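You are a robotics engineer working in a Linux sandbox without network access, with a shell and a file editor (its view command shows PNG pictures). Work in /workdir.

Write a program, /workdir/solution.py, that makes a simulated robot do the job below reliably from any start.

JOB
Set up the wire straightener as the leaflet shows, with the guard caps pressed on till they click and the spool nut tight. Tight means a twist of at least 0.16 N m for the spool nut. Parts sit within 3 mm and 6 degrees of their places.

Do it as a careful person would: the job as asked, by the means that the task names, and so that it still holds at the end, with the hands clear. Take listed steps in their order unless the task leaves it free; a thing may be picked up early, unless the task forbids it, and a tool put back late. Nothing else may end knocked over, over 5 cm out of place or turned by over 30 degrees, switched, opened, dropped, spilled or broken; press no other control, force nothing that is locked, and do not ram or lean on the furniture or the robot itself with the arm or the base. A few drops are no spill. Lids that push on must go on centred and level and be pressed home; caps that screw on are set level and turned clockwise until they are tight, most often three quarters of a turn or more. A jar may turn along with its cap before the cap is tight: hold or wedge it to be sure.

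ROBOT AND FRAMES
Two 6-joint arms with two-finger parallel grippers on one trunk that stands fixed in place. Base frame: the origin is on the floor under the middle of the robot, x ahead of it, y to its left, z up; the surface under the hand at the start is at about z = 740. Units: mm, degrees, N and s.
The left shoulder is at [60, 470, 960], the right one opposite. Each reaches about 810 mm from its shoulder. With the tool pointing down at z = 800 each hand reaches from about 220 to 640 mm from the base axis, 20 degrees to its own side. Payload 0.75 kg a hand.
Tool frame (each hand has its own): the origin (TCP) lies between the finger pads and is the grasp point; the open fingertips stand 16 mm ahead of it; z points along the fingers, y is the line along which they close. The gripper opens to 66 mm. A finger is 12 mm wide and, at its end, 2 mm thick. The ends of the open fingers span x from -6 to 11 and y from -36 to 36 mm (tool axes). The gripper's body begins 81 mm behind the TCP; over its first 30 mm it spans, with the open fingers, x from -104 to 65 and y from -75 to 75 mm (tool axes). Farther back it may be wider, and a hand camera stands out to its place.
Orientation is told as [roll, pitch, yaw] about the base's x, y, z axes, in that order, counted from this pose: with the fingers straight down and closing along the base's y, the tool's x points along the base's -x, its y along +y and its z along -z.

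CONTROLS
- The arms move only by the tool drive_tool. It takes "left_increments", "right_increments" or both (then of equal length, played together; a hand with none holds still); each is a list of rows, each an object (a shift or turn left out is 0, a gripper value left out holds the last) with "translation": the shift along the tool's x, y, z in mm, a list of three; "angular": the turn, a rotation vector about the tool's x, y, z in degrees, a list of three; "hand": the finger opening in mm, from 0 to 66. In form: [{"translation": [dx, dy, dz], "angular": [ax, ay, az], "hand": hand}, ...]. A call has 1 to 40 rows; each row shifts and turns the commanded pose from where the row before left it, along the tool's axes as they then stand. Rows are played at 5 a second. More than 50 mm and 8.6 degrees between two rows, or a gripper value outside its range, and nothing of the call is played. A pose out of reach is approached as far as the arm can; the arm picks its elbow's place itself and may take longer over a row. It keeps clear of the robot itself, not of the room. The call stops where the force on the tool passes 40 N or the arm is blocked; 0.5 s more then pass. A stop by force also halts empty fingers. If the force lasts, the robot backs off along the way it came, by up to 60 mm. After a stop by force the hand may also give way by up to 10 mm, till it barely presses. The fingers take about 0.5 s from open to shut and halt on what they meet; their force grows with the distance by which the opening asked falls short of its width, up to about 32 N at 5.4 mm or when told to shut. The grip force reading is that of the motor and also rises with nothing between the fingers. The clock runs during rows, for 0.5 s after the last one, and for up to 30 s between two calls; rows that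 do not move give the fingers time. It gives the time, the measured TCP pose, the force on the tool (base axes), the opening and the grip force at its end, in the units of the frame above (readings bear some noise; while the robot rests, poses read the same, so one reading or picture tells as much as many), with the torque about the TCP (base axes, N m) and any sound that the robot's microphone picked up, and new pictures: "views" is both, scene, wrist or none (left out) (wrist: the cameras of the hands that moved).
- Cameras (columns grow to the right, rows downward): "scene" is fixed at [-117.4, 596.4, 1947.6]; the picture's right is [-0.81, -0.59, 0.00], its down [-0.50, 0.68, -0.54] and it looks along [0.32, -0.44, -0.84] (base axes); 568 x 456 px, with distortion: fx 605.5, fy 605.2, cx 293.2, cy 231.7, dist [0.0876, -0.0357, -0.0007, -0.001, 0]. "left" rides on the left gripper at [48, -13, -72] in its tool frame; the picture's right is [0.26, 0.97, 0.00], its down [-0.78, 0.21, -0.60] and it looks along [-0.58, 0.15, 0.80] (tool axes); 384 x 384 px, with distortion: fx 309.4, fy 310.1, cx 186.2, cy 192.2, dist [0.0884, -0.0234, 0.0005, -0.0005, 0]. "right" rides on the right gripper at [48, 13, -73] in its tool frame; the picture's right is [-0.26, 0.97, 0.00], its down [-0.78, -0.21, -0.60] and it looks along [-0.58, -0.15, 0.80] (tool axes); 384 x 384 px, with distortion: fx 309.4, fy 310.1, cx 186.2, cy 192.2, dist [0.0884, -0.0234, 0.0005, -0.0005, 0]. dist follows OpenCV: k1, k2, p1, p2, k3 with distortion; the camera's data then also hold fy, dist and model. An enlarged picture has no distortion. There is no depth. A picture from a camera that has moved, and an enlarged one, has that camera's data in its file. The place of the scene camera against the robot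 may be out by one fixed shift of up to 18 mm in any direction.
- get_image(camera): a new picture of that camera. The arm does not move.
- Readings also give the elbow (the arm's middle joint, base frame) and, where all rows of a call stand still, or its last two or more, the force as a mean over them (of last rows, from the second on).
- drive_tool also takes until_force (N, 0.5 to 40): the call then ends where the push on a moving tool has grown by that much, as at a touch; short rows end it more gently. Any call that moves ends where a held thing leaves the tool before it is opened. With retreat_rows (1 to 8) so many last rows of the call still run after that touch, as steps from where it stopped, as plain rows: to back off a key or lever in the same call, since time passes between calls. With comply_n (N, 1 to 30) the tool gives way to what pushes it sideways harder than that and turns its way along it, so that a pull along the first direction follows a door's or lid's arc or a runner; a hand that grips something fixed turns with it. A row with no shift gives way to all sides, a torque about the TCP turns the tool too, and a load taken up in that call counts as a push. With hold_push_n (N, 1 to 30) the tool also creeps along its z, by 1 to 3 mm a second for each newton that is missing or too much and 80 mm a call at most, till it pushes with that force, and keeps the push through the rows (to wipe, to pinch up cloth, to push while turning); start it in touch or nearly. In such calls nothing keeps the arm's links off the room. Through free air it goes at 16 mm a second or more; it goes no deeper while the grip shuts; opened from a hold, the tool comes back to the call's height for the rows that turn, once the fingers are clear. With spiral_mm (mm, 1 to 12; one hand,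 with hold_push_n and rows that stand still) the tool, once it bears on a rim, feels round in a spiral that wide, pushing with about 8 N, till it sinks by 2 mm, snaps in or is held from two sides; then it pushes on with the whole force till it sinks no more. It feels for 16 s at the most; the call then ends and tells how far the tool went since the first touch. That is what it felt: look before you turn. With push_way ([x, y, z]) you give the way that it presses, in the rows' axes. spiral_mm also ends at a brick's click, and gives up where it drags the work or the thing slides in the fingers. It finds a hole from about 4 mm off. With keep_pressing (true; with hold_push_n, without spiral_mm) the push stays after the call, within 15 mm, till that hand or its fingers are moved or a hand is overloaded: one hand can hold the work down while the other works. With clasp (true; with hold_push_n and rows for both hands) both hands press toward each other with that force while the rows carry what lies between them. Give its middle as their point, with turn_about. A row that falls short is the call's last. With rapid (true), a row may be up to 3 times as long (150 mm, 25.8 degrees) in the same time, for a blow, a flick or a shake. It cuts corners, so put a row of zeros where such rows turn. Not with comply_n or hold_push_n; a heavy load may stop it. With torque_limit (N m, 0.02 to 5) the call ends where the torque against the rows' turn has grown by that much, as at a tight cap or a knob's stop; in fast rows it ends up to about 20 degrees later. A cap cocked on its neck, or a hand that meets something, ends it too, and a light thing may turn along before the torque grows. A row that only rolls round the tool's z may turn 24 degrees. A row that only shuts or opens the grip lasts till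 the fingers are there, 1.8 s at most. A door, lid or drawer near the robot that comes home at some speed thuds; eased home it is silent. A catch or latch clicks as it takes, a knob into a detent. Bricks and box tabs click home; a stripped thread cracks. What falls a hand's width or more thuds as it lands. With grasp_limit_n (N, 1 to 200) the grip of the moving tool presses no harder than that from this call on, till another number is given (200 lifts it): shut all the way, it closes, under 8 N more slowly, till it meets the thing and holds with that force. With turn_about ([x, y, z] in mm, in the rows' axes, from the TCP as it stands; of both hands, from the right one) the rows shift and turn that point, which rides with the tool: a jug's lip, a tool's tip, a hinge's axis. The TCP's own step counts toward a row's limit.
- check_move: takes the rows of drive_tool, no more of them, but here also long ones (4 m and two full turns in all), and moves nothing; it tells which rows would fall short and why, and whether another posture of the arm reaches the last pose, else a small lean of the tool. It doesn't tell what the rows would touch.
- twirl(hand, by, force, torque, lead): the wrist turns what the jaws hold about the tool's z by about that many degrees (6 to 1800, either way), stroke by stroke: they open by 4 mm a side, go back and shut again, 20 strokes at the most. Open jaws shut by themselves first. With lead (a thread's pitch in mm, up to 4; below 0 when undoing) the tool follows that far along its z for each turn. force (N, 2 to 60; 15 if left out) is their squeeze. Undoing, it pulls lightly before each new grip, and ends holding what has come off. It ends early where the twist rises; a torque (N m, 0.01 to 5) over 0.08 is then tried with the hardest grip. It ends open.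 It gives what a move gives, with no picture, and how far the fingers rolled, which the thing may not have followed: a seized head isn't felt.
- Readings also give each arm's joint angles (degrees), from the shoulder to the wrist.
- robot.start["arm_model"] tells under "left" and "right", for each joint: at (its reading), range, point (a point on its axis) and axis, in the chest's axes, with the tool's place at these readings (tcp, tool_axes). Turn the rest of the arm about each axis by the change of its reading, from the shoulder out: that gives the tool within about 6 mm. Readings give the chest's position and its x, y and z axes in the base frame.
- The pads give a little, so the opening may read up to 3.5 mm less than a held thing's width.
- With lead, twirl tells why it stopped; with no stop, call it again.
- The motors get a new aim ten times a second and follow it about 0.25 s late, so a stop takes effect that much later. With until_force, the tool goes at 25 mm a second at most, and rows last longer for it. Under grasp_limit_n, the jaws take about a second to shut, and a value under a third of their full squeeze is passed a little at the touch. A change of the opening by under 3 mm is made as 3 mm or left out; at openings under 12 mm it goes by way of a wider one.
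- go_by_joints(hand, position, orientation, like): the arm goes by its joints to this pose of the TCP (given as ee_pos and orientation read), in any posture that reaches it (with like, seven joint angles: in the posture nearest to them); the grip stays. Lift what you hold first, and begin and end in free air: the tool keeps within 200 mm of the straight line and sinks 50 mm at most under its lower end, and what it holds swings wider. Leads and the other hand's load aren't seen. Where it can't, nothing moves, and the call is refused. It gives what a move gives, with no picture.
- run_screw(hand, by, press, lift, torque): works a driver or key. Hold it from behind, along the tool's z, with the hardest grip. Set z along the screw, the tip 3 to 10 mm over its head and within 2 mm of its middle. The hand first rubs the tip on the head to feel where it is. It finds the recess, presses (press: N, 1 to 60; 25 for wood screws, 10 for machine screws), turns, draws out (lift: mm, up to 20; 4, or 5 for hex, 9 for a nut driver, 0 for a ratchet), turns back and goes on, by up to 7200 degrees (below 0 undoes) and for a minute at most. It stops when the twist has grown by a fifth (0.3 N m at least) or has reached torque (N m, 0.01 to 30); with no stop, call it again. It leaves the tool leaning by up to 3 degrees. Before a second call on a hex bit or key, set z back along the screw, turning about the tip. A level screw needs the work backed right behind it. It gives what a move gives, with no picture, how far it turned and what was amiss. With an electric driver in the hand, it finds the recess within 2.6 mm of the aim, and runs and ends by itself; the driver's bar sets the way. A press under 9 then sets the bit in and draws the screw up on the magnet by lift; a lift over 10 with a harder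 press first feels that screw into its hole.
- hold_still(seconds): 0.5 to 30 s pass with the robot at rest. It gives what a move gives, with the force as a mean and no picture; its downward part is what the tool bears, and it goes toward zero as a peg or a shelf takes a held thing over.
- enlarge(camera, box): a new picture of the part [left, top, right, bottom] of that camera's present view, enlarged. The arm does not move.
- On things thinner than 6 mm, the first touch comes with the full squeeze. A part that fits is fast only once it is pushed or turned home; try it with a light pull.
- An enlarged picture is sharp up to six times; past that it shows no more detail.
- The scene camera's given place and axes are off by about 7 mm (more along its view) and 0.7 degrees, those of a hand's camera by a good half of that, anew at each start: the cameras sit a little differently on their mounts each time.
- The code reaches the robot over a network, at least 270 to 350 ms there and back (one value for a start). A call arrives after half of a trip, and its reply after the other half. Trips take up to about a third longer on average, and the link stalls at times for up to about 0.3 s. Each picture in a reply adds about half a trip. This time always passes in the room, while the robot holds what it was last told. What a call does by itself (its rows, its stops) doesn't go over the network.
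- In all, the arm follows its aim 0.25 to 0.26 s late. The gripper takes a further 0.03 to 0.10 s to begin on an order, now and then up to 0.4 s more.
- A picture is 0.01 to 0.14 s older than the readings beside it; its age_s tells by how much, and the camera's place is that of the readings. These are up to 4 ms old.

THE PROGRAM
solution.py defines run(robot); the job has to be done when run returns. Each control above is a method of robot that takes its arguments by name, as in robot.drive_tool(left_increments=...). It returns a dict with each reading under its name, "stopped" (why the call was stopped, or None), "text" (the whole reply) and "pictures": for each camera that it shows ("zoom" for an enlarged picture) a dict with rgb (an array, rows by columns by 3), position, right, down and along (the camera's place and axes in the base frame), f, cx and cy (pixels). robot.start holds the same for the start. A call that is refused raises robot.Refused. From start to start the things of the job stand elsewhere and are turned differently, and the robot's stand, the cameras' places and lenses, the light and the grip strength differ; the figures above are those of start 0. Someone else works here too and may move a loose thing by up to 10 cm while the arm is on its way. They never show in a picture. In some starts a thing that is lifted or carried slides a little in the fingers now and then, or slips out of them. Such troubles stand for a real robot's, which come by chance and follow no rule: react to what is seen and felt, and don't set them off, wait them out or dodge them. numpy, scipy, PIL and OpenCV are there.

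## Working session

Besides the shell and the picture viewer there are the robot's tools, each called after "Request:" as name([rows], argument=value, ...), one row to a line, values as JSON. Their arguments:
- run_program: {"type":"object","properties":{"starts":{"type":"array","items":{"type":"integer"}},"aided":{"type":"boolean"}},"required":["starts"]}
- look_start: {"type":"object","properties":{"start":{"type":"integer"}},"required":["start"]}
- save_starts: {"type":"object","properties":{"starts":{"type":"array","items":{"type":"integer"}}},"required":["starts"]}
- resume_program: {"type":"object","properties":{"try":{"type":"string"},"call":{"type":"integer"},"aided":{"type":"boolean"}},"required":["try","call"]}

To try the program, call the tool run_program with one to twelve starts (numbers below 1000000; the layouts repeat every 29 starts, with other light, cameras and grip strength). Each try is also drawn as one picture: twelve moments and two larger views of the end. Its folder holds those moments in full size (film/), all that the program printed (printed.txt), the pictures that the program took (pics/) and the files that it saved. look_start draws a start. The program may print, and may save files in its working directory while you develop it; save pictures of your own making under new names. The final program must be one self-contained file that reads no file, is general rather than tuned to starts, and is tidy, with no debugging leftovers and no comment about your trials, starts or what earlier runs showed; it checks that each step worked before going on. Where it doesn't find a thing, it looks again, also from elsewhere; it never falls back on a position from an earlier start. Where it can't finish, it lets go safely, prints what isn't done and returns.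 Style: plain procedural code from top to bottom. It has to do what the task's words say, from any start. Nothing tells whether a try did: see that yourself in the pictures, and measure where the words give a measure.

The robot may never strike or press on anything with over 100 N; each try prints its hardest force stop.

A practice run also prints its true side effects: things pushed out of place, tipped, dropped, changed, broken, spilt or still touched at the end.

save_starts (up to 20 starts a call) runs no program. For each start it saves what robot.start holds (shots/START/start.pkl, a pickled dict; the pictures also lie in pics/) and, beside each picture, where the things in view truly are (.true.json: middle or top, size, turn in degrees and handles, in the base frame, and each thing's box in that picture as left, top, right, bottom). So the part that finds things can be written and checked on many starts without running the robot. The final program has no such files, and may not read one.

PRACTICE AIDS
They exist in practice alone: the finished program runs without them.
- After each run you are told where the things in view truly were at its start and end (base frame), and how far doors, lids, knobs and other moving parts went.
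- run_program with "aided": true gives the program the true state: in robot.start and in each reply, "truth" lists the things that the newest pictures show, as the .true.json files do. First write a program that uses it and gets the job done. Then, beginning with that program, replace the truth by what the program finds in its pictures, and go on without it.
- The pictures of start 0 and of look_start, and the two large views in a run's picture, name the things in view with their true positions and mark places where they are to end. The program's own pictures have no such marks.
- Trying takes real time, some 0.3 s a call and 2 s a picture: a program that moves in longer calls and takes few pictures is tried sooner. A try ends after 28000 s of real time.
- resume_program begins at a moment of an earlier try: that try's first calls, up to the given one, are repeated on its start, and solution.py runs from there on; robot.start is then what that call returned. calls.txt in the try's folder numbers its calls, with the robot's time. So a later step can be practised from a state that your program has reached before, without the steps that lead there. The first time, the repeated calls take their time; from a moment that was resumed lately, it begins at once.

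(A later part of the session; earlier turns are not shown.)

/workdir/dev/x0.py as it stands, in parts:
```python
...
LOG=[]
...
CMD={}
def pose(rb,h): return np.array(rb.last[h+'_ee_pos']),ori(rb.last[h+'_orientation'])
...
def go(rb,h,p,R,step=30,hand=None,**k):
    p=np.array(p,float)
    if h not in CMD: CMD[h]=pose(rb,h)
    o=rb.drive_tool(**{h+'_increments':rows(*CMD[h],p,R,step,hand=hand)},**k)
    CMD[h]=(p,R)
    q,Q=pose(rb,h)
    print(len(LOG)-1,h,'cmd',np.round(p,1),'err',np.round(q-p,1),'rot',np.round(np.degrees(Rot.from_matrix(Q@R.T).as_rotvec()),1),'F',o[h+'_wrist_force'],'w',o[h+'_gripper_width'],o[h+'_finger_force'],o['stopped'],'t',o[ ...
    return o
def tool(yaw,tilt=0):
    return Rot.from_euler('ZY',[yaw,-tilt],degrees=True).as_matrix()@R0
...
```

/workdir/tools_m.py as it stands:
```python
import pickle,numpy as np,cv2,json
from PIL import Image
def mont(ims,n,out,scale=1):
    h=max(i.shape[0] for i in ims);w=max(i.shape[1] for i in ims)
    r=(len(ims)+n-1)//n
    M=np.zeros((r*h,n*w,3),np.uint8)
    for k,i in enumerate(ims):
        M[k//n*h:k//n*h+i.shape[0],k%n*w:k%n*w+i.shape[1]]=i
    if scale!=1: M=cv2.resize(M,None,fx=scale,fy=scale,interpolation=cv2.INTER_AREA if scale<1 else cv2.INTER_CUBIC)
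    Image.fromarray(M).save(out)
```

```bash
cd /workdir; head -c 9000 runs/005_start21/printed.txt | cut -c1-220; python3 -c "
from tools_m import *
L=pickle.load(open('runs/005_start21/log.pkl','rb'))
ims=[o['pictures']['zoom']['rgb'] for n,k,o in L if n=='enlarge']
print(len(ims),[i.shape for i in ims][:3])
mont(ims[:15],5,'tmp/a.png');mont(ims[15:],4,'tmp/b.png')
"
```

```text
1 right cmd [ 300. -400. 1000.] err [ 0.2  2.2 -2. ] rot [ 0.6  0.2 -0.1] F [8.2, 2.6, 1.9] w 66.0 0.1 None t 2.7
2 left cmd [364.  60. 930.] err [-2.   0.9  1.8] rot [ 0.2  0.2 -0.1] F [-8.6, 12.6, -1.4] w 66.0 0.1 None t 4.3
clock: 4.3
left_ee_pos: [362.0, 60.9, 931.8]
left_orientation: [0.2, 0.2, -0.1]
left_wrist_force: [-8.6, 12.6, -1.4]
left_ft_torque: [0.26, 0.34, 0.02]
left_gripper_width: 66.0
left_finger_force: 0.1
left_joint angles: [53.6, 33.1, 0.0, 66.0, 0.0, 81.2, 53.4]
left_elbow: [187.1, 298.0, 1179.1]
right_ee_pos: [300.1, -398.1, 997.1]
right_orientation: [0.6, 0.2, -0.1]
right_wrist_force: [6.8, 2.9, 3.1]
right_ft_torque: [-0.16, 0.28, 0.02]
right_gripper_width: 66.0
right_finger_force: 0.0
right_joint angles: [16.1, -19.1, 0.0, 121.8, 0.7, 77.4, 16.0]
right_elbow: [20.0, -482.0, 1262.9]
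left joints allow a turn about the tool's z of: [220.0, -120.0]
chest position: [-0.0, 0.2, 960.1]
chest axes: [[1.0, 0.0, 0.0], [0.0, 1.0, 0.0], [0.0, 0.0, 1.0]]
1.03 times; it has an f, cx and cy of its own (384, 384, 3) 0.9620943069458008
2.05 times; it has an f, cx and cy of its own (384, 384, 3) 0.816669225692749
taken 1.2246911525726318
6 left cmd [364.   0. 960.] err [-2.1 13.9 -7.2] rot [-0.1 -5.7 -0.3] F [-9.1, 9.8, -1.4] w 66.0 0.0 None t 7.3
9 left cmd [364.   0. 870.] err [  7.9  16.3 -22.3] rot [ 1.1 -4.2 -0.2] F [12.9, -19.8, -4.1] w 66.0 0.1 None t 9.8
12 left cmd [364. -40. 850.] err [ 9.5 15.8 -6.3] rot [-0.1 -5.3 -0.3] F [-11.6, 19.2, -0.7] w 66.0 0.1 None t 11.8
15 left cmd [364. 120. 860.] err [  7.4  16.5 -14.7] rot [ 0.5 -4.6  0.2] F [9.8, -10.8, -3.5] w 66.0 0.1 None t 14.7
18 left cmd [364.   0. 850.] err [12.5 19.3 -4.6] rot [-0.  -5.6  0.3] F [-9.6, 15.2, -0.5] w 66.0 0.0 None t 18.2
21 left cmd [364.   0. 850.] err [  9.   17.  -17.6] rot [ 1.2 -4.8 -0.3] F [8.8, -13.5, -5.6] w 66.0 0.1 None t 20.8
24 left cmd [364.   0. 850.] err [11.7 17.8 -6.4] rot [-0.2 -5.3  0.4] F [-9.8, 15.0, 1.2] w 66.0 0.1 None t 24.6
27 left cmd [364.   0. 850.] err [11.9 17.3 -6.8] rot [ 0.  -5.6 -0.1] F [-2.2, 3.0, 1.3] w 66.0 0.1 None t 31.6
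30 left cmd [364.   0. 850.] err [10.9 17.8 -7.6] rot [ 0.2 -5.4  0.3] F [-6.3, 9.7, -0.7] w 66.0 0.0 None t 35.2
31 left cmd [365.   0. 850.] err [10.4 16.8 -5.7] rot [ 0.1 -5.4  0.2] F [-10.2, 15.0, 0.3] w 66.0 0.2 None t 36.3
32 left cmd [366.   0. 850.] err [ 9.4 16.7 -5.7] rot [ 0.1 -5.4  0.2] F [-10.1, 14.2, -0.7] w 66.0 0.1 None t 37.3
33 left cmd [367.   0. 850.] err [ 9.5 16.1 -4.7] rot [ 0.1 -5.5  0. ] F [-11.3, 15.9, 0.1] w 66.0 0.1 None t 38.3
34 left cmd [368.   0. 850.] err [ 9.9 16.3 -4.8] rot [ 0.1 -5.5  0. ] F [-8.4, 12.5, 0.6] w 66.0 0.0 None t 39.3
35 left cmd [369.   0. 850.] err [ 9.8 17.4 -5. ] rot [ 0.1 -5.4  0. ] F [-9.5, 16.1, 0.0] w 66.0 0.1 None t 40.3
36 left cmd [370.   0. 850.] err [ 9.8 16.1 -5.2] rot [ 0.  -5.5  0. ] F [-10.3, 16.3, -0.8] w 66.0 0.1 None t 41.4
37 left cmd [369.   0. 850.] err [10.9 16.  -5.1] rot [ 0.  -5.5  0. ] F [-6.2, 9.2, 1.1] w 66.0 0.2 None t 42.4
38 left cmd [368.   0. 850.] err [11.9 16.  -5.2] rot [ 0.  -5.5  0. ] F [0.3, 1.3, 0.7] w 66.0 0.1 None t 43.4
39 left cmd [367.   0. 850.] err [12.8 16.1 -5.3] rot [ 0.  -5.5  0. ] F [-2.3, 3.4, 2.0] w 66.0 0.1 None t 44.5
40 left cmd [366.   0. 850.] err [13.3 17.2 -6.7] rot [ 0.2 -5.4  0.1] F [5.4, -7.4, 2.4] w 66.0 0.1 None t 45.5
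41 left cmd [365.   0. 850.] err [13.1 16.7 -7. ] rot [ 0.2 -5.3  0.1] F [0.1, 1.4, 1.2] w 66.0 0.0 None t 46.6
42 left cmd [364.   0. 850.] err [13.4 16.3 -7.2] rot [ 0.2 -5.3  0.1] F [6.0, -7.9, 2.1] w 66.0 0.1 None t 47.6
43 left cmd [363.   0. 850.] err [13.3 17.8 -9.5] rot [ 0.5 -5.1  0.1] F [7.7, -11.6, 1.4] w 66.0 0.0 None t 48.6
44 left cmd [362.   0. 850.] err [ 13.9  18.6 -11.5] rot [ 0.6 -5.1  0.1] F [7.8, -12.2, 0.0] w 66.0 0.2 None t 49.7
45 left cmd [362.   1. 850.] err [ 13.2  18.1 -12.6] rot [ 0.7 -5.   0.1] F [9.6, -13.5, -0.6] w 66.0 0.2 None t 50.7
46 left cmd [362.   2. 850.] err [ 12.3  18.8 -15.1] rot [ 0.9 -4.8  0. ] F [10.4, -16.8, -1.6] w 66.0 0.0 None t 51.7
47 left cmd [362.   3. 850.] err [ 11.1  19.5 -17.8] rot [ 1.1 -4.7  0. ] F [12.3, -19.5, -2.8] w 66.0 0.0 None t 52.7
48 left cmd [362.   4. 850.] err [ 10.9  19.  -18.6] rot [ 1.2 -4.6  0. ] F [13.4, -20.1, -4.2] w 66.0 0.0 None t 53.9
49 left cmd [362.   5. 850.] err [ 10.9  18.  -18.4] rot [ 1.2 -4.6  0. ] F [12.0, -18.4, -3.3] w 66.0 0.2 None t 54.9
50 left cmd [362.   6. 850.] err [ 10.1  17.9 -19.3] rot [ 1.2 -4.6 -0.1] F [12.0, -19.8, -3.9] w 66.0 0.0 None t 55.9
51 left cmd [362.   5. 850.] err [ 10.1  19.  -18.9] rot [ 1.2 -4.6  0. ] F [9.1, -12.9, -5.6] w 66.0 0.0 None t 57.0
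52 left cmd [362.   4. 850.] err [ 10.1  19.9 -18.5] rot [ 1.2 -4.6  0. ] F [2.3, -2.6, -6.1] w 66.0 0.1 None t 58.0
53 left cmd [362.   3. 850.] err [ 10.4  20.1 -17.6] rot [ 1.1 -4.7  0. ] F [0.4, 0.3, -5.4] w 66.0 0.0 None t 59.0
54 left cmd [362.   2. 850.] err [ 11.1  20.  -15.5] rot [ 0.9 -4.9  0. ] F [-3.8, 5.8, -4.3] w 66.0 0.1 None t 60.1
55 left cmd [362.   1. 850.] err [ 11.2  20.5 -14.6] rot [ 0.8 -4.9  0. ] F [-3.9, 6.4, -3.5] w 66.0 0.1 None t 61.2
56 left cmd [362.   0. 850.] err [ 11.5  20.  -12.9] rot [ 0.6 -5.   0. ] F [-5.9, 8.7, -2.9] w 66.0 0.0 None t 62.2
57 left cmd [362.  -1. 850.] err [ 12.3  19.9 -10.4] rot [ 0.4 -5.2  0.1] F [-6.6, 11.5, -2.7] w 66.0 0.1 None t 63.3
58 left cmd [362.  -2. 850.] err [12.9 19.  -7.6] rot [ 0.2 -5.3  0.1] F [-8.0, 14.0, -1.5] w 66.0 0.0 None t 64.3
59 left cmd [362.  -2. 851.] err [12.5 19.2 -8.2] rot [ 0.3 -5.3  0.1] F [-7.9, 13.0, -1.4] w 66.0 0.0 None t 65.3
60 left cmd [362.  -2. 852.] err [12.4 19.  -9.3] rot [ 0.3 -5.3  0.1] F [-8.6, 11.3, -2.0] w 66.0 0.0 None t 66.3
61 left cmd [362.  -2. 853.] err [12.9 18.6 -8. ] rot [ 0.3 -5.2  0.1] F [-7.0, 13.2, -0.6] w 66.0 0.1 None t 67.4
62 left cmd [362.  -2. 854.] err [12.9 18.5 -8.7] rot [ 0.3 -5.3  0.1] F [-3.8, 6.4, -1.4] w 66.0 0.0 None t 68.4
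63 left cmd [362.  -2. 855.] err [12.8 18.3 -9.6] rot [ 0.3 -5.3  0.1] F [-1.0, 3.6, -1.3] w 66.0 0.1 None t 69.5
64 left cmd [362.  -2. 856.] err [ 12.1  18.4 -10.5] rot [ 0.4 -5.2  0.1] F [-1.3, 3.1, -1.6] w 66.0 0.1 None t 70.5
65 left cmd [362.  -2. 855.] err [11.7 18.  -9.5] rot [ 0.4 -5.2  0.1] F [1.4, -1.4, -0.3] w 66.0 0.0 None t 71.5
66 left cmd [362.  -2. 854.] err [11.6 18.  -8.5] rot [ 0.4 -5.2  0.1] F [-1.2, 2.7, -0.8] w 66.0 0.1 None t 72.5
67 left cmd [362.  -2. 853.] err [11.6 17.9 -7.4] rot [ 0.4 -5.2  0.1] F [-7.4, 11.4, 0.5] w 66.0 0.2 None t 73.6
68 left cmd [362.  -2. 852.] err [11.7 17.7 -6.3] rot [ 0.4 -5.2  0.1] F [0.1, 1.3, 1.4] w 66.0 0.0 None t 74.6
69 left cmd [362.  -2. 851.] err [11.8 17.4 -5.3] rot [ 0.3 -5.3  0.1] F [-0.4, 0.9, 2.3] w 66.0 0.0 None t 75.6
70 left cmd [362.  -2. 850.] err [11.9 17.2 -4.4] rot [ 0.2 -5.3  0.1] F [-2.9, 4.6, 3.1] w 66.0 0.1 None t 76.7
71 left cmd [362.  -2. 849.] err [12.1 17.2 -3.8] rot [ 0.2 -5.3  0.1] F [-6.6, 9.7, 3.2] w 66.0 0.0 None t 77.7
72 left cmd [362.  -2. 848.] err [12.4 16.2 -2.6] rot [ 0.  -5.4  0.1] F [-0.1, 0.2, 3.2] w 66.0 0.0 None t 78.7
73 left cmd [362.  -2. 848.] err [12.9 15.7 -3. ] rot [-0.2 -5.5  0.1] F [3.5, -4.7, 3.3] w 40.0 0.0 None t 79.9
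75 left cmd [362.  -2. 848.] err [12.9 15.5 -3.4] rot [-0.2 -5.6 -0. ] F [3.7, -5.3, 3.9] w 22.0 0.0 None t 81.6
77 left cmd [362.  -2. 848.] err [12.4 16.4 -4. ] rot [ 0.  -5.4  0. ] F [-8.8, 13.7, 0.7] w 7.9 0.2 None t 83.1
79 left cmd [362.  -2. 848.] err [12.4 16.4 -4.1] rot [ 0.  -5.4  0. ] F [-3.3, 4.8, 2.6] w 0.0 25.9 None t 84.8
clock: 88.1
left_ee_pos: [374.3, 14.3, 843.6]
left_orientation: [0.1, -5.4, 0.0]
left_wrist_force: [-2.7, 4.1, 1.4]
left_mean force: [-2.77, 4.43, 1.64]
left_ft_torque: [0.0, -0.02, -0.03]
left_gripper_width: 0.0
left_finger_force: 25.2
left_joint angles: [57.1, 45.5, 0.0, 61.0, -4.8, 70.7, 58.5]
left_elbow: [199.0, 254.8, 1127.9]
right_ee_pos: [299.2, -398.8, 997.5]
right_orientation: [0.8, 0.0, -0.2]
right_wrist_force: [0.2, 0.0, 0.0]
right_mean force: [0.33, 0.19, -0.07]
right_ft_torque: [0.0, 0.02, -0.03]
right_gripper_width: 66.0
right_finger_force: 0.0
right_joint angles: [16.0, -19.5, 0.0, 122.1, 0.8, 77.2, 16.0]
right_elbow: [18.0, -482.0, 1262.9]
chest position: [-0.0, 0.2, 960.1]
chest axes: [[1.0, 0.0, 0.0], [0.0, 1.0, 0.0], [0.0, 0.0, 1.0]]
left hand would fall short: row 1 (row 1: joint 2 at its end (1 is at the shoulder); short by 307.0 mm and 0.0 degrees; no clear posture reaches the last pose from here)
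real 85.32077813148499
22 [(384, 384, 3), (384, 384, 3), (384, 384, 3)]
```

View /workdir/tmp/a.png

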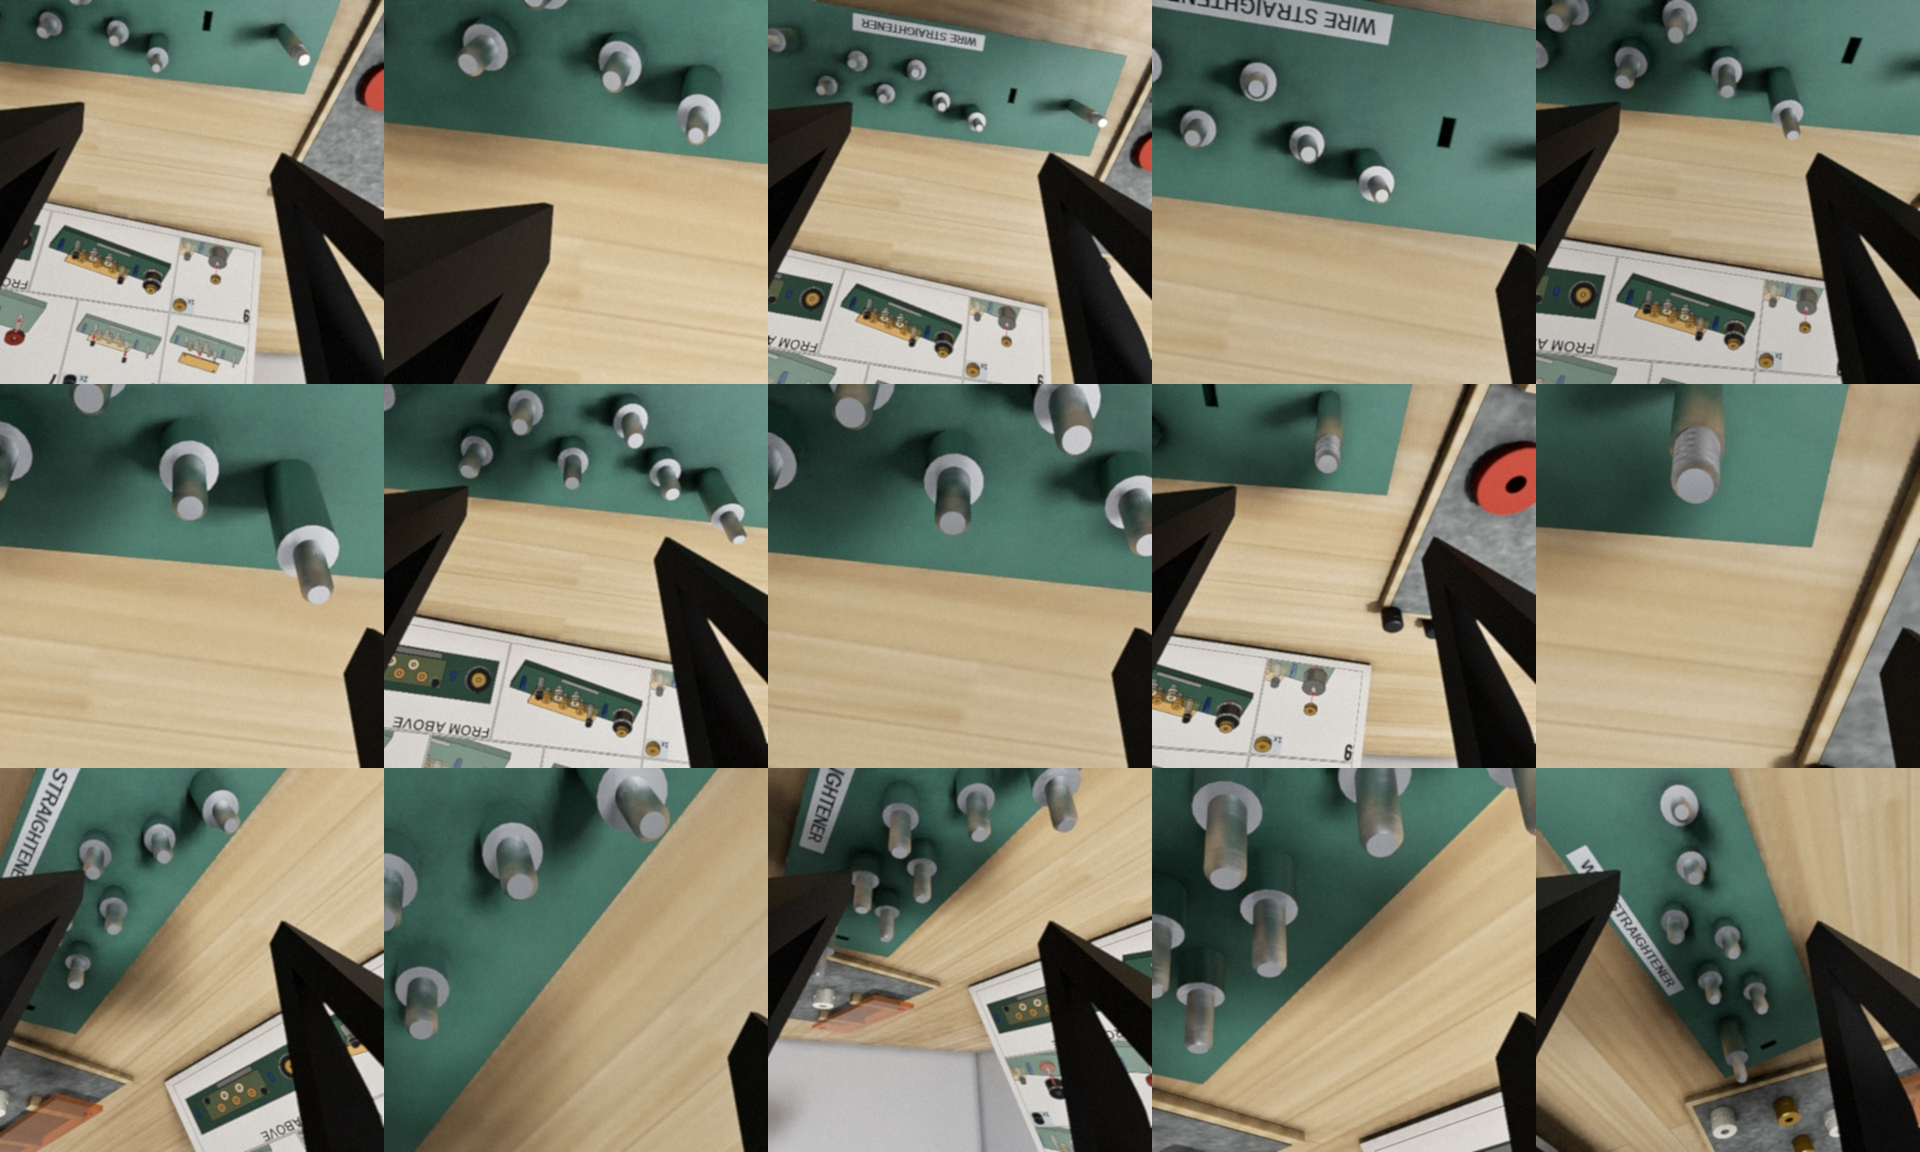

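View /workdir/tmp/b.png

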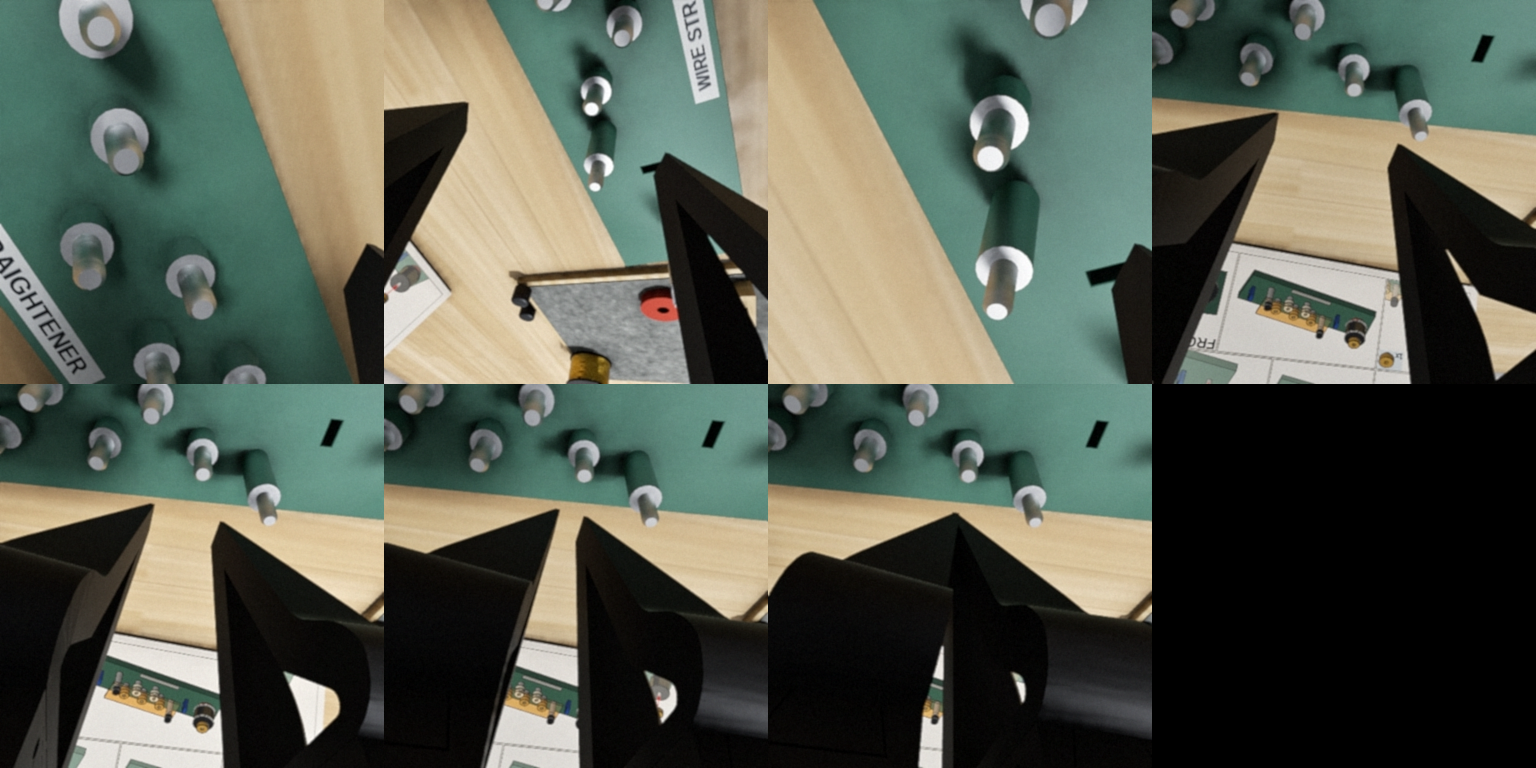

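```bash
cd /workdir; python3 -c "
import json,numpy as np,cv2
H=cv2.getPerspectiveTransform(np.float32([[67,335],[408,21],[497,111],[158,429]]),np.float32([[-160,45],[160,45],[160,-45],[-160,-45]]))
P=np.float32([[205,293],[432,80],[272,294],[378,193],[388,204],[282,304],[258,218],[305,174],[352,130],[303,218],[350,174],[217,234],[412,125],[137,338]])
print(cv2.perspectiveTransform(P[None],H)[0].round(1).tolist())
def truth(s):
    T={}
    for c in ('scene','left','right'):
        for x in json.load(open(f'shots/{s}/pics/000_{c}.true.json'))['things']: T[(x['name'],tuple(x['centre']))]=x
    return list(T.values())
SL=np.array([60,470]);SR=np.array([60,-470])
for s in range(29):
    t=truth(s); b=[x for x in t if x['name']=='straightener base'][0]
    a=np.radians(b['yaw']);R=np.array([[np.cos(a),-np.sin(a)],[np.sin(a),np.cos(a)]]);c=np.array(b['centre'][:2])
    d=lambda p,S:int(np.linalg.norm(c+R@p-S))
    lf=[x for x in t if x['name'] in('straightener leaflet',)]
    far=lambda S,names:max([int(np.linalg.norm(np.array(x['centre'][:2])-S)) for x in t if x['name'] in names])
    print(s,c,b['yaw'],'L/R slots',[(d(p,SL),d(p,SR)) for p in([-62,0],[140,0])],'spind',d([-125,0],SL),'pinsR',d([-5,12],SR),d([82,12],SR),'pickL',far(SL,['brake ring','wire spool','spool nut','guard cap']),'pickR',far(SR,['brass roller','nylon roller']),'guard',far(SR,['roller guard']),[(x['centre'],x['size'],x['yaw']) for x in lf])
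"
```

```text
[[-73.5999984741211, 1.5], [142.60000610351562, 2.5999999046325684], [-41.400001525878906, -30.799999237060547], [59.70000076293945, -29.799999237060547], [59.29999923706055, -40.29999923706055], [-41.29999923706055, -40.599998474121094], [-11.800000190734863, 14.699999809265137], [32.70000076293945, 14.899999618530273], [77.5999984741211, 15.100000381469727], [10.300000190734863, -6.800000190734863], [55.0, -6.599999904632568], [-39.70000076293945, 25.899999618530273], [110.19999694824219, -11.100000381469727], [-127.69999694824219, 10.699999809265137]]
0 [332. -13.] 93.0 L/R slots [(610, 481), (433, 652)] spind 668 pinsR 521 595 pickL 515 pickR 370 guard 435 []
1 [453. -59.] 134.0 L/R slots [(720, 569), (520, 591)] spind 783 pinsR 556 565 pickL 588 pickR 432 guard 475 []
2 [325.  -7.] -102.0 L/R slots [(500, 592), (657, 402)] spind 458 pinsR 541 460 pickL 458 pickR 469 guard 440 []
3 [575.  15.] -44.0 L/R slots [(625, 707), (827, 727)] spind 562 pinsR 719 727 pickL 673 pickR 560 guard 620 []
4 [562. -17.] -53.0 L/R slots [(638, 684), (838, 678)] spind 576 pinsR 688 685 pickL 647 pickR 595 guard 615 []
5 [490. -28.] 148.0 L/R slots [(717, 632), (525, 602)] spind 778 pinsR 606 592 pickL 544 pickR 522 guard 536 []
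6 [504.   0.] -112.0 L/R slots [(623, 704), (716, 518)] spind 605 pinsR 655 576 pickL 639 pickR 629 guard 633 []
7 [501.   3.] -85.0 L/R slots [(594, 689), (757, 562)] spind 549 pinsR 658 604 pickL 611 pickR 506 guard 536 []
8 [398.  -4.] -73.0 L/R slots [(523, 615), (716, 503)] spind 465 pinsR 588 540 pickL 501 pickR 396 guard 441 []
9 [458. -40.] -3.0 L/R slots [(608, 548), (746, 684)] spind 572 pinsR 592 649 pickL 593 pickR 456 guard 524 []
10 [361.   8.] -88.0 L/R slots [(499, 617), (675, 455)] spind 449 pinsR 575 506 pickL 486 pickR 452 guard 434 []
11 [402. -59.] -102.0 L/R slots [(587, 590), (735, 415)] spind 548 pinsR 544 470 pickL 575 pickR 404 guard 454 []
12 [403. -43.] 69.0 L/R slots [(654, 489), (548, 682)] spind 696 pinsR 539 623 pickL 503 pickR 458 guard 472 []
13 [495.   7.] -87.0 L/R slots [(589, 690), (747, 556)] spind 545 pinsR 657 600 pickL 533 pickR 636 guard 509 []
14 [422.  -7.] -109.0 L/R slots [(566, 646), (686, 457)] spind 539 pinsR 596 515 pickL 542 pickR 473 guard 536 []
15 [404. -53.] -99.0 L/R slots [(581, 594), (735, 425)] spind 540 pinsR 551 478 pickL 563 pickR 418 guard 477 []
16 [466. -47.] -83.0 L/R slots [(605, 627), (780, 509)] spind 554 pinsR 598 548 pickL 563 pickR 453 guard 524 []
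17 [550. -26.] 11.0 L/R slots [(664, 609), (783, 784)] spind 636 pinsR 663 738 pickL 650 pickR 670 guard 633 []
18 [ 411. -105.] -150.0 L/R slots [(678, 566), (684, 373)] spind 688 pinsR 508 424 pickL 544 pickR 404 guard 476 []
19 [463. -83.] -13.0 L/R slots [(638, 527), (795, 646)] spind 595 pinsR 566 616 pickL 566 pickR 452 guard 524 []
20 [486. -12.] -78.0 L/R slots [(590, 663), (768, 556)] spind 537 pinsR 638 592 pickL 543 pickR 506 guard 536 []
21 [364.  -1.] -85.0 L/R slots [(506, 608), (687, 456)] spind 453 pinsR 570 505 pickL 525 pickR 391 guard 430 []
22 [365.   1.] -82.0 L/R slots [(503, 609), (688, 464)] spind 449 pinsR 572 510 pickL 399 pickR 390 guard 441 []
23 [492. -56.] -42.0 L/R slots [(619, 596), (819, 624)] spind 557 pinsR 609 621 pickL 600 pickR 521 guard 524 []
24 [388.  11.] -73.0 L/R slots [(505, 622), (698, 506)] spind 447 pinsR 594 544 pickL 505 pickR 516 guard 412 [([719.0, 24.0, 873.0], [420.0, 193.0, 265.0], -75.0)]
25 [477.  35.] -169.0 L/R slots [(638, 703), (539, 554)] spind 678 pinsR 651 585 pickL 596 pickR 567 guard 526 []
26 [364.  -7.] 94.0 L/R slots [(620, 505), (447, 670)] spind 678 pinsR 542 614 pickL 534 pickR 457 guard 488 []
27 [477.  20.] -164.0 L/R slots [(643, 695), (564, 532)] spind 679 pinsR 641 569 pickL 562 pickR 607 guard 536 []
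28 [437. -64.] -94.0 L/R slots [(606, 603), (767, 453)] spind 562 pinsR 565 501 pickL 559 pickR 429 guard 475 []
```

```bash
cd /workdir; cat > dev/kin.py <<'E'
import numpy as np
from scipy.spatial.transform import Rotation as Rot
R0=np.diag([-1.,1,-1])
def ori(o): return Rot.from_euler('xyz',o,degrees=True).as_matrix()@R0
def rotv(v): return Rot.from_rotvec(v).as_matrix()
JI=[0,1,3,4,5,6]
class Kin:
    def __init__(s,m,chest=(0,0,960)):
        s.at=np.radians(m['at'])[JI]; s.P=np.array(m['point'])[JI]+chest; s.A=np.array(m['axis'])[JI]; s.A/=np.linalg.norm(s.A,axis=1)[:,None]
        s.t=np.array(m['tcp'])+chest; s.R=Rot.from_matrix(np.array(m['tool_axes']).T).as_matrix()
    def fk(s,q):
        R=np.eye(3);t=np.zeros(3);As=[];Ps=[]
        for i in range(6):
            As.append(R@s.A[i]);Ps.append(R@s.P[i]+t)
            Q=rotv(s.A[i]*(q[i]-s.at[i])); t=t+R@(s.P[i]-Q@s.P[i]); R=R@Q
        p=R@s.t+t
        J=np.array([np.r_[np.cross(a,p-o),a] for a,o in zip(As,Ps)]).T
        return p,R@s.R,J
    def ik(s,p,R,q):
        q=q.copy()
        for _ in range(20):
            a,A,J=s.fk(q); e=np.r_[p-a,Rot.from_matrix(R@A.T).as_rotvec()]
            if np.abs(e[:3]).max()<1e-4 and np.abs(e[3:]).max()<1e-6: break
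            d=np.linalg.solve(J,e); q+=d*min(1,0.3/np.abs(d).max())
        return q
E
python3 -c "
import sys;sys.path.insert(0,'dev')
from kin import *;import pickle
np.set_printoptions(precision=2,suppress=True,linewidth=200)
L=pickle.load(open('runs/005_start21/log.pkl','rb'))
K=Kin(L[0][2]['arm_model']['left'])
for i,(n,k,o) in enumerate(L):
    if 'left_ee_pos' in o and (i<8 or 28<i<60):
        q=np.radians(o['left_joint angles'])[JI]; p,R,J=K.fk(q)
        q2=K.ik(np.array(o['left_ee_pos']),ori(o['left_orientation']),q)
        print(i,p-o['left_ee_pos'],np.degrees(q),np.degrees(q2),'tau',J.T@np.r_[np.array(o['left_wrist_force'])/1000,o['left_ft_torque']])
print(L[2][2].keys()); print(L[2][2]['truth'][0])
"
cat dev/kin.py dev/x0.py > solution.py; cat >> solution.py <<'E'
def main(rb):
    K=Kin(rb.start['arm_model']['right'])
    go(rb,'left',[330,330,900],tool(0))
    def zoom_tcp(h,half):
        c=rb.start['pictures']['scene']; d=pose(rb,h)[0]-pose(rb,h)[1][:,2]*(half*0.6)-c['position']; z=d@c['along']
        u=c['cx']+c['f']*(d@c['right'])/z; v=c['cy']+c['f']*(d@c['down'])/z; r=half*c['f']/z
        rb.enlarge(camera='scene',box=[int(max(0,u-r*1.25)),int(max(0,v-r)),int(min(568,u+r*1.25)),int(min(456,v+r))])
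    zoom_tcp('left',130); zoom_tcp('left',50)
    go(rb,'left',[330,330,900],tool(-90),hand=22); zoom_tcp('left',130); zoom_tcp('left',50)
    go(rb,'left',[330,330,900],tool(-25),hand=22); zoom_tcp('left',130); zoom_tcp('left',50)
    go(rb,'left',[330,330,900],tool(-115),hand=22); zoom_tcp('left',130); zoom_tcp('left',50)
    go(rb,'left',[446,64,900],tool(-45),hand=50)
    go(rb,'left',[446,64,840],tool(-45),views='both')
    go(rb,'left',[446,64,805],tool(-45),views='both',step=10)
    go(rb,'left',[446,64,805],tool(-45),hand=0,views='both')
    for k in range(1,5): go(rb,'left',[446-k*10,64+k*20,805],tool(-45),views='both',step=5)
    for k in range(1,4): go(rb,'left',[406,144,805+k*12],tool(-45),views='both',step=5)
    go(rb,'left',[406,144,805],tool(-45),step=5)
    for k in range(1,4): go(rb,'left',[406,144,805],tool(-45+15*k),views='both',step=5)
    go(rb,'left',[406,144,805],tool(0),hand=50)
    go(rb,'left',[406,144,950],tool(0),views='both')
    go(rb,'right',[400,-100,900],tool(40,15))
    q=K.ik(*CMD['right'],np.radians(rb.last['right_joint angles'])[JI])
    for j in range(6):
        for d in [1.5]+[-.25]*12+[.25]*10:
            q=q.copy(); q[j]+=np.radians(d)
            p,R,_=K.fk(q); go(rb,'right',p,R); LOG[-1][1]['qcmd']=q
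E
```

```text
0 [ 0.03 -0.26 -0.61] [51.7 15.5 81.5  0.  83.8 51.4] [51.66 15.44 81.47  0.05 83.89 51.4 ] tau [ 0.37  0.11  0.21  0.2   0.07 -0.  ]
1 [-0.29  0.11 -0.7 ] [51.7 15.5 81.5  0.  83.9 51.4] [51.66 15.47 81.41  0.05 83.92 51.4 ] tau [ 0.1   0.01  0.09 -0.03 -0.01  0.02]
2 [ 0.04 -0.53 -0.3 ] [53.6 33.1 66.   0.  81.2 53.4] [53.54 32.98 66.14  0.08 81.17 53.38] tau [-0.3   1.56  4.59  0.01  3.46  0.02]
6 [0.04 0.04 0.6 ] [ 52.4  57.9  17.   12.3 113.4  56.2] [ 52.39  57.87  17.18  12.35 113.29  56.12] tau [1.13 0.55 1.6  0.19 2.27 0.01]
30 [-0.04 -0.17 -0.04] [56.8 45.1 62.  -4.8 70.2 58.5] [56.82 45.08 62.04 -4.9  70.2  58.63] tau [-0.21  1.34  3.12  0.04  1.91  0.04]
31 [0.01 0.05 0.09] [56.8 45.1 61.6 -4.8 70.5 58.5] [56.81 45.13 61.57 -4.82 70.52 58.47] tau [-0.09  1.54  4.69  0.1   3.22  0.01]
32 [0.01 0.15 0.09] [56.8 45.1 61.6 -4.8 70.5 58.5] [56.82 45.15 61.53 -4.82 70.54 58.47] tau [ 0.13  2.04  4.82  0.18  3.12 -0.  ]
33 [-0.5 -0.1 -0.3] [56.8 45.3 61.1 -4.8 70.8 58.2] [56.78 45.28 61.08 -4.89 70.78 58.24] tau [0.13 1.85 5.17 0.19 3.55 0.01]
34 [ 0.11  0.15 -0.12] [56.6 45.4 60.9 -4.8 70.8 58.1] [56.65 45.43 60.82 -4.88 70.88 58.09] tau [-0.15  1.05  3.73  0.04  2.65  0.01]
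35 [ 0.   -0.4   0.08] [56.5 45.4 60.9 -4.8 70.8 57.9] [56.47 45.39 60.94 -4.79 70.85 57.89] tau [-0.8   1.89  5.03 -0.18  3.48 -0.01]
36 [-0.34 -0.06 -0.05] [56.5 45.7 60.4 -4.8 71.  57.9] [56.47 45.68 60.44 -4.81 70.92 57.88] tau [-0.49  2.33  5.34 -0.03  3.52 -0.01]
37 [-0.44  0.04 -0.15] [56.5 45.7 60.4 -4.8 71.  57.9] [56.47 45.7  60.37 -4.81 70.96 57.87] tau [-0.12  0.5   2.63 -0.03  2.03  0.01]
38 [-0.44  0.04 -0.05] [56.5 45.7 60.4 -4.8 71.  57.9] [56.47 45.71 60.38 -4.81 70.95 57.87] tau [-0.51 -0.4  -0.06 -0.24  0.07 -0.03]
39 [-0.34 -0.06  0.05] [56.5 45.7 60.4 -4.8 71.  57.9] [56.47 45.68 60.45 -4.81 70.91 57.88] tau [-0.02 -0.68  0.52 -0.03  0.76 -0.02]
40 [-0.2  -0.64  0.42] [56.5 45.7 60.6 -4.8 70.9 58. ] [56.46 45.68 60.71 -4.85 70.87 58.01] tau [-0.09 -2.01 -2.92 -0.17 -1.46 -0.03]
41 [-0.06 -0.28  0.2 ] [56.6 45.7 60.7 -4.8 70.9 58.1] [56.57 45.69 60.76 -4.77 70.88 58.09] tau [-0.43 -0.56 -0.07 -0.2   0.18 -0.06]
42 [-0.15 -0.43  0.4 ] [56.7 45.7 60.7 -4.8 70.9 58.2] [56.65 45.69 60.79 -4.77 70.85 58.17] tau [-0.21 -2.05 -3.17 -0.26 -1.73 -0.03]
43 [-0.23 -0.15  0.13] [56.7 45.7 61.2 -4.8 70.8 58.2] [56.66 45.71 61.21 -4.77 70.78 58.22] tau [ 0.19 -2.02 -3.99 -0.16 -2.38 -0.05]
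44 [-0.39 -0.16  0.11] [56.7 45.7 61.6 -4.8 70.5 58.2] [56.67 45.71 61.6  -4.84 70.47 58.28] tau [ 0.34 -1.4  -3.81 -0.04 -2.53 -0.04]
45 [-0.15  0.01 -0.3 ] [56.7 45.7 61.9 -4.8 70.3 58.3] [56.69 45.72 61.81 -4.81 70.4  58.31] tau [-0.11 -1.34 -4.26 -0.21 -2.93 -0.  ]
46 [-0.46  0.13 -0.34] [56.7 45.7 62.4 -4.8 70.2 58.3] [56.65 45.67 62.38 -4.75 70.13 58.19] tau [ 0.54 -1.2  -4.91  0.05 -3.54  0.03]
47 [-0.22 -0.18 -0.64] [56.7 45.7 63.  -4.8 69.8 58.3] [56.67 45.58 63.1  -4.79 69.73 58.26] tau [ 0.56 -1.06 -5.62 -0.05 -4.21 -0.  ]
48 [-0.28 -0.3   0.11] [56.7 45.6 63.2 -4.8 69.7 58.3] [56.65 45.63 63.16 -4.76 69.76 58.24] tau [ 0.27 -0.45 -5.57 -0.1  -4.44 -0.01]
49 [-0.28 -0.3  -0.09] [56.7 45.6 63.2 -4.8 69.7 58.3] [56.65 45.61 63.15 -4.76 69.78 58.24] tau [ 0.37 -0.66 -5.18 -0.04 -4.01 -0.02]
50 [-0.   -0.44  0.71] [56.7 45.4 63.6 -4.8 69.5 58.3] [56.66 45.41 63.72 -4.77 69.41 58.19] tau [ 0.78 -0.53 -5.42  0.1  -4.28  0.01]
51 [-0.29 -0.11 -0.2 ] [56.7 45.4 63.7 -4.8 69.5 58.3] [56.66 45.37 63.72 -4.77 69.46 58.28] tau [-0.05  1.16 -2.93 -0.07 -2.97 -0.  ]
52 [-0.17 -0.2   0.35] [56.7 45.3 63.7 -4.8 69.5 58.3] [56.66 45.35 63.67 -4.77 69.53 58.28] tau [-0.18  2.71  0.57 -0.04 -0.83 -0.03]
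53 [-0.18  0.17 -0.04] [56.7 45.3 63.6 -4.8 69.5 58.3] [56.69 45.36 63.47 -4.8  69.58 58.3 ] tau [-0.23  2.7   1.32 -0.01 -0.21 -0.02]
54 [ 0.07 -0.15 -0.13] [56.7 45.3 63.2 -4.8 69.6 58.3] [56.72 45.28 63.21 -4.86 69.65 58.33] tau [-0.09  2.85  2.92  0.11  1.04  0.01]
55 [ 0.07  0.21 -0.53] [56.7 45.3 63.1 -4.8 69.7 58.3] [56.72 45.26 63.07 -4.8  69.72 58.29] tau [-0.21  2.5   2.87  0.06  1.17 -0.02]
56 [-0.26  0.05 -0.21] [56.8 45.3 62.7 -4.8 69.9 58.4] [56.77 45.28 62.7  -4.77 69.86 58.3 ] tau [-0.04  2.47  3.5   0.16  1.7   0.  ]
57 [-0.22 -0.08 -0.19] [56.8 45.3 62.2 -4.8 70.2 58.4] [56.78 45.2  62.36 -4.83 70.01 58.41] tau [-0.59  2.69  4.24 -0.06  2.28 -0.01]
58 [ 0.37  0.01 -0.43] [56.8 45.3 61.7 -4.8 70.3 58.4] [56.83 45.26 61.69 -4.79 70.4  58.4 ] tau [-0.76  2.36  4.69 -0.11  2.86 -0.  ]
59 [-0.29 -0.26 -0.35] [56.9 45.3 61.6 -4.8 70.6 58.4] [56.88 45.21 61.7  -4.85 70.53 58.46] tau [-0.45  2.16  4.37 -0.02  2.65 -0.03]
dict_keys(['stopped', 'text', 'clock', 'left_ee_pos', 'left_orientation', 'left_wrist_force', 'left_ft_torque', 'left_gripper_width', 'left_finger_force', 'left_joint angles', 'left_elbow', 'right_ee_pos', 'right_orientation', 'right_wrist_force', 'right_ft_torque', 'right_gripper_width', 'right_finger_force', 'right_joint angles', 'right_elbow', "left joints allow a turn about the tool's z of", 'chest position', 'chest axes', 'truth', 'pictures'])
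{'name': 'straightener base', 'centre': [364.0, -1.0, 779.0], 'size': [320.0, 90.0, 78.0], 'yaw': -85.0, 'tilt': 0, 'foot_top_z': [740.0, 817.0]}
```

Request:
run_program(starts=[28], aided=true)

```text
start 28: the program ran to its end; ended at 198 s after 168 calls; force stops 0; side effects: none; picture: runs/006_start28/film.png
truly, at the start (base frame, mm): straightener base middle [437.0, -64.0, 779.0], turned -94.0 degrees; brake ring middle [507.0, 134.0, 753.0], turned 176.0 degrees; wire spool middle [464.0, 349.0, 766.0], turned 67.0 degrees; brass roller middle [438.0, -267.0, 758.0], turned -139.0 degrees; nylon roller middle [348.0, -327.0, 758.0], turned -132.0 degrees; brass roller middle [405.0, -378.0, 758.0], turned 17.0 degrees; nylon roller middle [344.0, -369.0, 758.0], turned 94.0 degrees; brass roller middle [313.0, -266.0, 749.0], turned 96.0 degrees; roller guard middle [525.0, -370.0, 764.0], turned -90.0 degrees; wire guide middle [370.0, 232.0, 773.0], turned -88.0 degrees; wire guide middle [372.0, 167.0, 773.0], turned -88.0 degrees; spool nut middle [349.0, 368.0, 757.0], turned -11.0 degrees; guard cap middle [357.0, 298.0, 757.0], turned -31.0 degrees; guard cap middle [548.0, 253.0, 757.0], turned -11.0 degrees; spool board middle [444.0, 255.0, 751.0], turned -88.0 degrees; roller board middle [445.0, -370.0, 750.0], turned -90.0 degrees
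truly, at the end (base frame, mm): straightener base middle [429.0, -53.0, 779.0], turned -91.0 degrees; brake ring middle [507.0, 134.0, 753.0], turned 176.0 degrees; wire spool middle [464.0, 349.0, 766.0], turned 67.0 degrees; brass roller middle [438.0, -267.0, 758.0], turned -139.0 degrees; nylon roller middle [348.0, -327.0, 758.0], turned -132.0 degrees; brass roller middle [405.0, -378.0, 758.0], turned 17.0 degrees; nylon roller middle [344.0, -369.0, 758.0], turned 94.0 degrees; brass roller middle [313.0, -266.0, 749.0], turned 96.0 degrees; roller guard middle [525.0, -370.0, 764.0], turned -90.0 degrees; wire guide middle [370.0, 232.0, 773.0], turned -88.0 degrees; wire guide middle [372.0, 167.0, 773.0], turned -88.0 degrees; spool nut middle [349.0, 368.0, 757.0], turned -11.0 degrees; guard cap middle [357.0, 298.0, 757.0], turned -31.0 degrees; guard cap middle [548.0, 253.0, 757.0], turned -11.0 degrees; spool board middle [444.0, 255.0, 751.0], turned -88.0 degrees; roller board middle [445.0, -370.0, 750.0], turned -90.0 degrees
0.2 -0.1] F [1.7, 2.5, 0.7] w 66.0 0.0 None t 177.0
149 right cmd [ 384.8 -100.1  884.8] err [1.  0.5 0.5] rot [ 0.1 -0.1 -0.3] F [2.1, 1.6, 0.2] w 66.0 0.2 None t 178.1
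150 right cmd [ 384.8 -100.1  884.8] err [0.9 0.4 0.5] rot [ 0.  -0.1 -0.3] F [1.8, 2.1, -0.6] w 66.0 0.0 None t 179.1
151 right cmd [ 384.8 -100.1  884.8] err [0.8 0.4 0.4] rot [ 0.1 -0.1 -0.2] F [2.0, 2.3, 0.7] w 66.0 0.0 None t 180.2
152 right cmd [ 384.8 -100.1  884.8] err [0.7 0.3 0.3] rot [ 0.1 -0.  -0.4] F [1.7, 3.0, 0.6] w 66.0 0.2 None t 181.2
153 right cmd [ 384.8 -100.1  884.8] err [0.7 0.3 0.3] rot [ 0.1 -0.1 -0.4] F [1.9, 2.2, 0.2] w 66.0 0.1 None t 182.3
154 right cmd [ 384.8 -100.1  884.8] err [0.6 0.2 0.2] rot [ 0.1 -0.  -0.4] F [2.6, 3.3, 0.0] w 66.0 0.1 None t 183.3
155 right cmd [ 384.8 -100.1  884.8] err [0.7 0.3 0.1] rot [ 0.1 -0.1 -0.2] F [2.5, 1.9, 0.1] w 66.0 0.1 None t 184.4
156 right cmd [ 384.8 -100.1  884.8] err [ 0.5 -0.  -0. ] rot [-0.  -0.  -0.1] F [-2.4, -3.0, -1.9] w 66.0 0.1 None t 185.4
157 right cmd [ 384.8 -100.1  884.8] err [ 0.5 -0.   0.1] rot [ 0.   0.  -0.3] F [-1.6, 0.1, -1.3] w 66.0 0.1 None t 186.4
158 right cmd [ 384.8 -100.1  884.8] err [ 0.3 -0.2 -0. ] rot [-0.1  0.1 -0.2] F [-2.6, -2.6, -1.1] w 66.0 0.1 None t 187.5
159 right cmd [ 384.8 -100.1  884.8] err [ 0.3 -0.2  0.1] rot [-0.1  0.   0.1] F [-2.5, -2.9, -2.1] w 66.0 0.2 None t 188.5
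160 right cmd [ 384.8 -100.1  884.8] err [ 0.4 -0.5  0.2] rot [-0.2 -0.  -0.2] F [-2.1, -2.2, -0.9] w 66.0 0.1 None t 189.6
161 right cmd [ 384.8 -100.1  884.8] err [ 0.4 -0.5  0.3] rot [-0.2 -0.   0. ] F [-1.7, -3.1, -0.6] w 66.0 0.1 None t 190.6
162 right cmd [ 384.8 -100.1  884.8] err [ 0.1 -0.1  0.3] rot [-0.1  0.   0.1] F [2.4, 3.3, 0.6] w 66.0 0.0 None t 191.7
163 right cmd [ 384.8 -100.1  884.8] err [-0.  -0.   0.2] rot [-0.1  0.   0.4] F [1.9, 2.4, 1.0] w 66.0 0.1 None t 192.7
164 right cmd [ 384.8 -100.1  884.8] err [-0.  -0.1  0.2] rot [-0.2 -0.   0.6] F [1.3, 2.3, 1.4] w 66.0 0.0 None t 193.8
165 right cmd [ 384.8 -100.1  884.8] err [ 0.2 -0.7  0.1] rot [-0.2  0.1 -0.1] F [-1.5, -1.5, -0.3] w 66.0 0.0 None t 194.8
166 right cmd [ 384.8 -100.1  884.8] err [ 0.1 -0.8  0.1] rot [-0.3 -0.   0.1] F [-1.8, -2.5, -1.6] w 66.0 0.0 None t 195.9
167 right cmd [ 384.8 -100.1  884.8] err [-0.1 -0.4 -0.4] rot [-0.2  0.1  0.2] F [1.5, 2.2, 1.3] w 66.0 0.1 None t 196.9
168 right cmd [ 384.8 -100.1  884.8] err [-0.1 -0.4 -0.4] rot [-0.2  0.1  0.5] F [-2.3, -2.1, 0.0] w 66.0 0.2 None t 198.0
real 257.8354642391205
```

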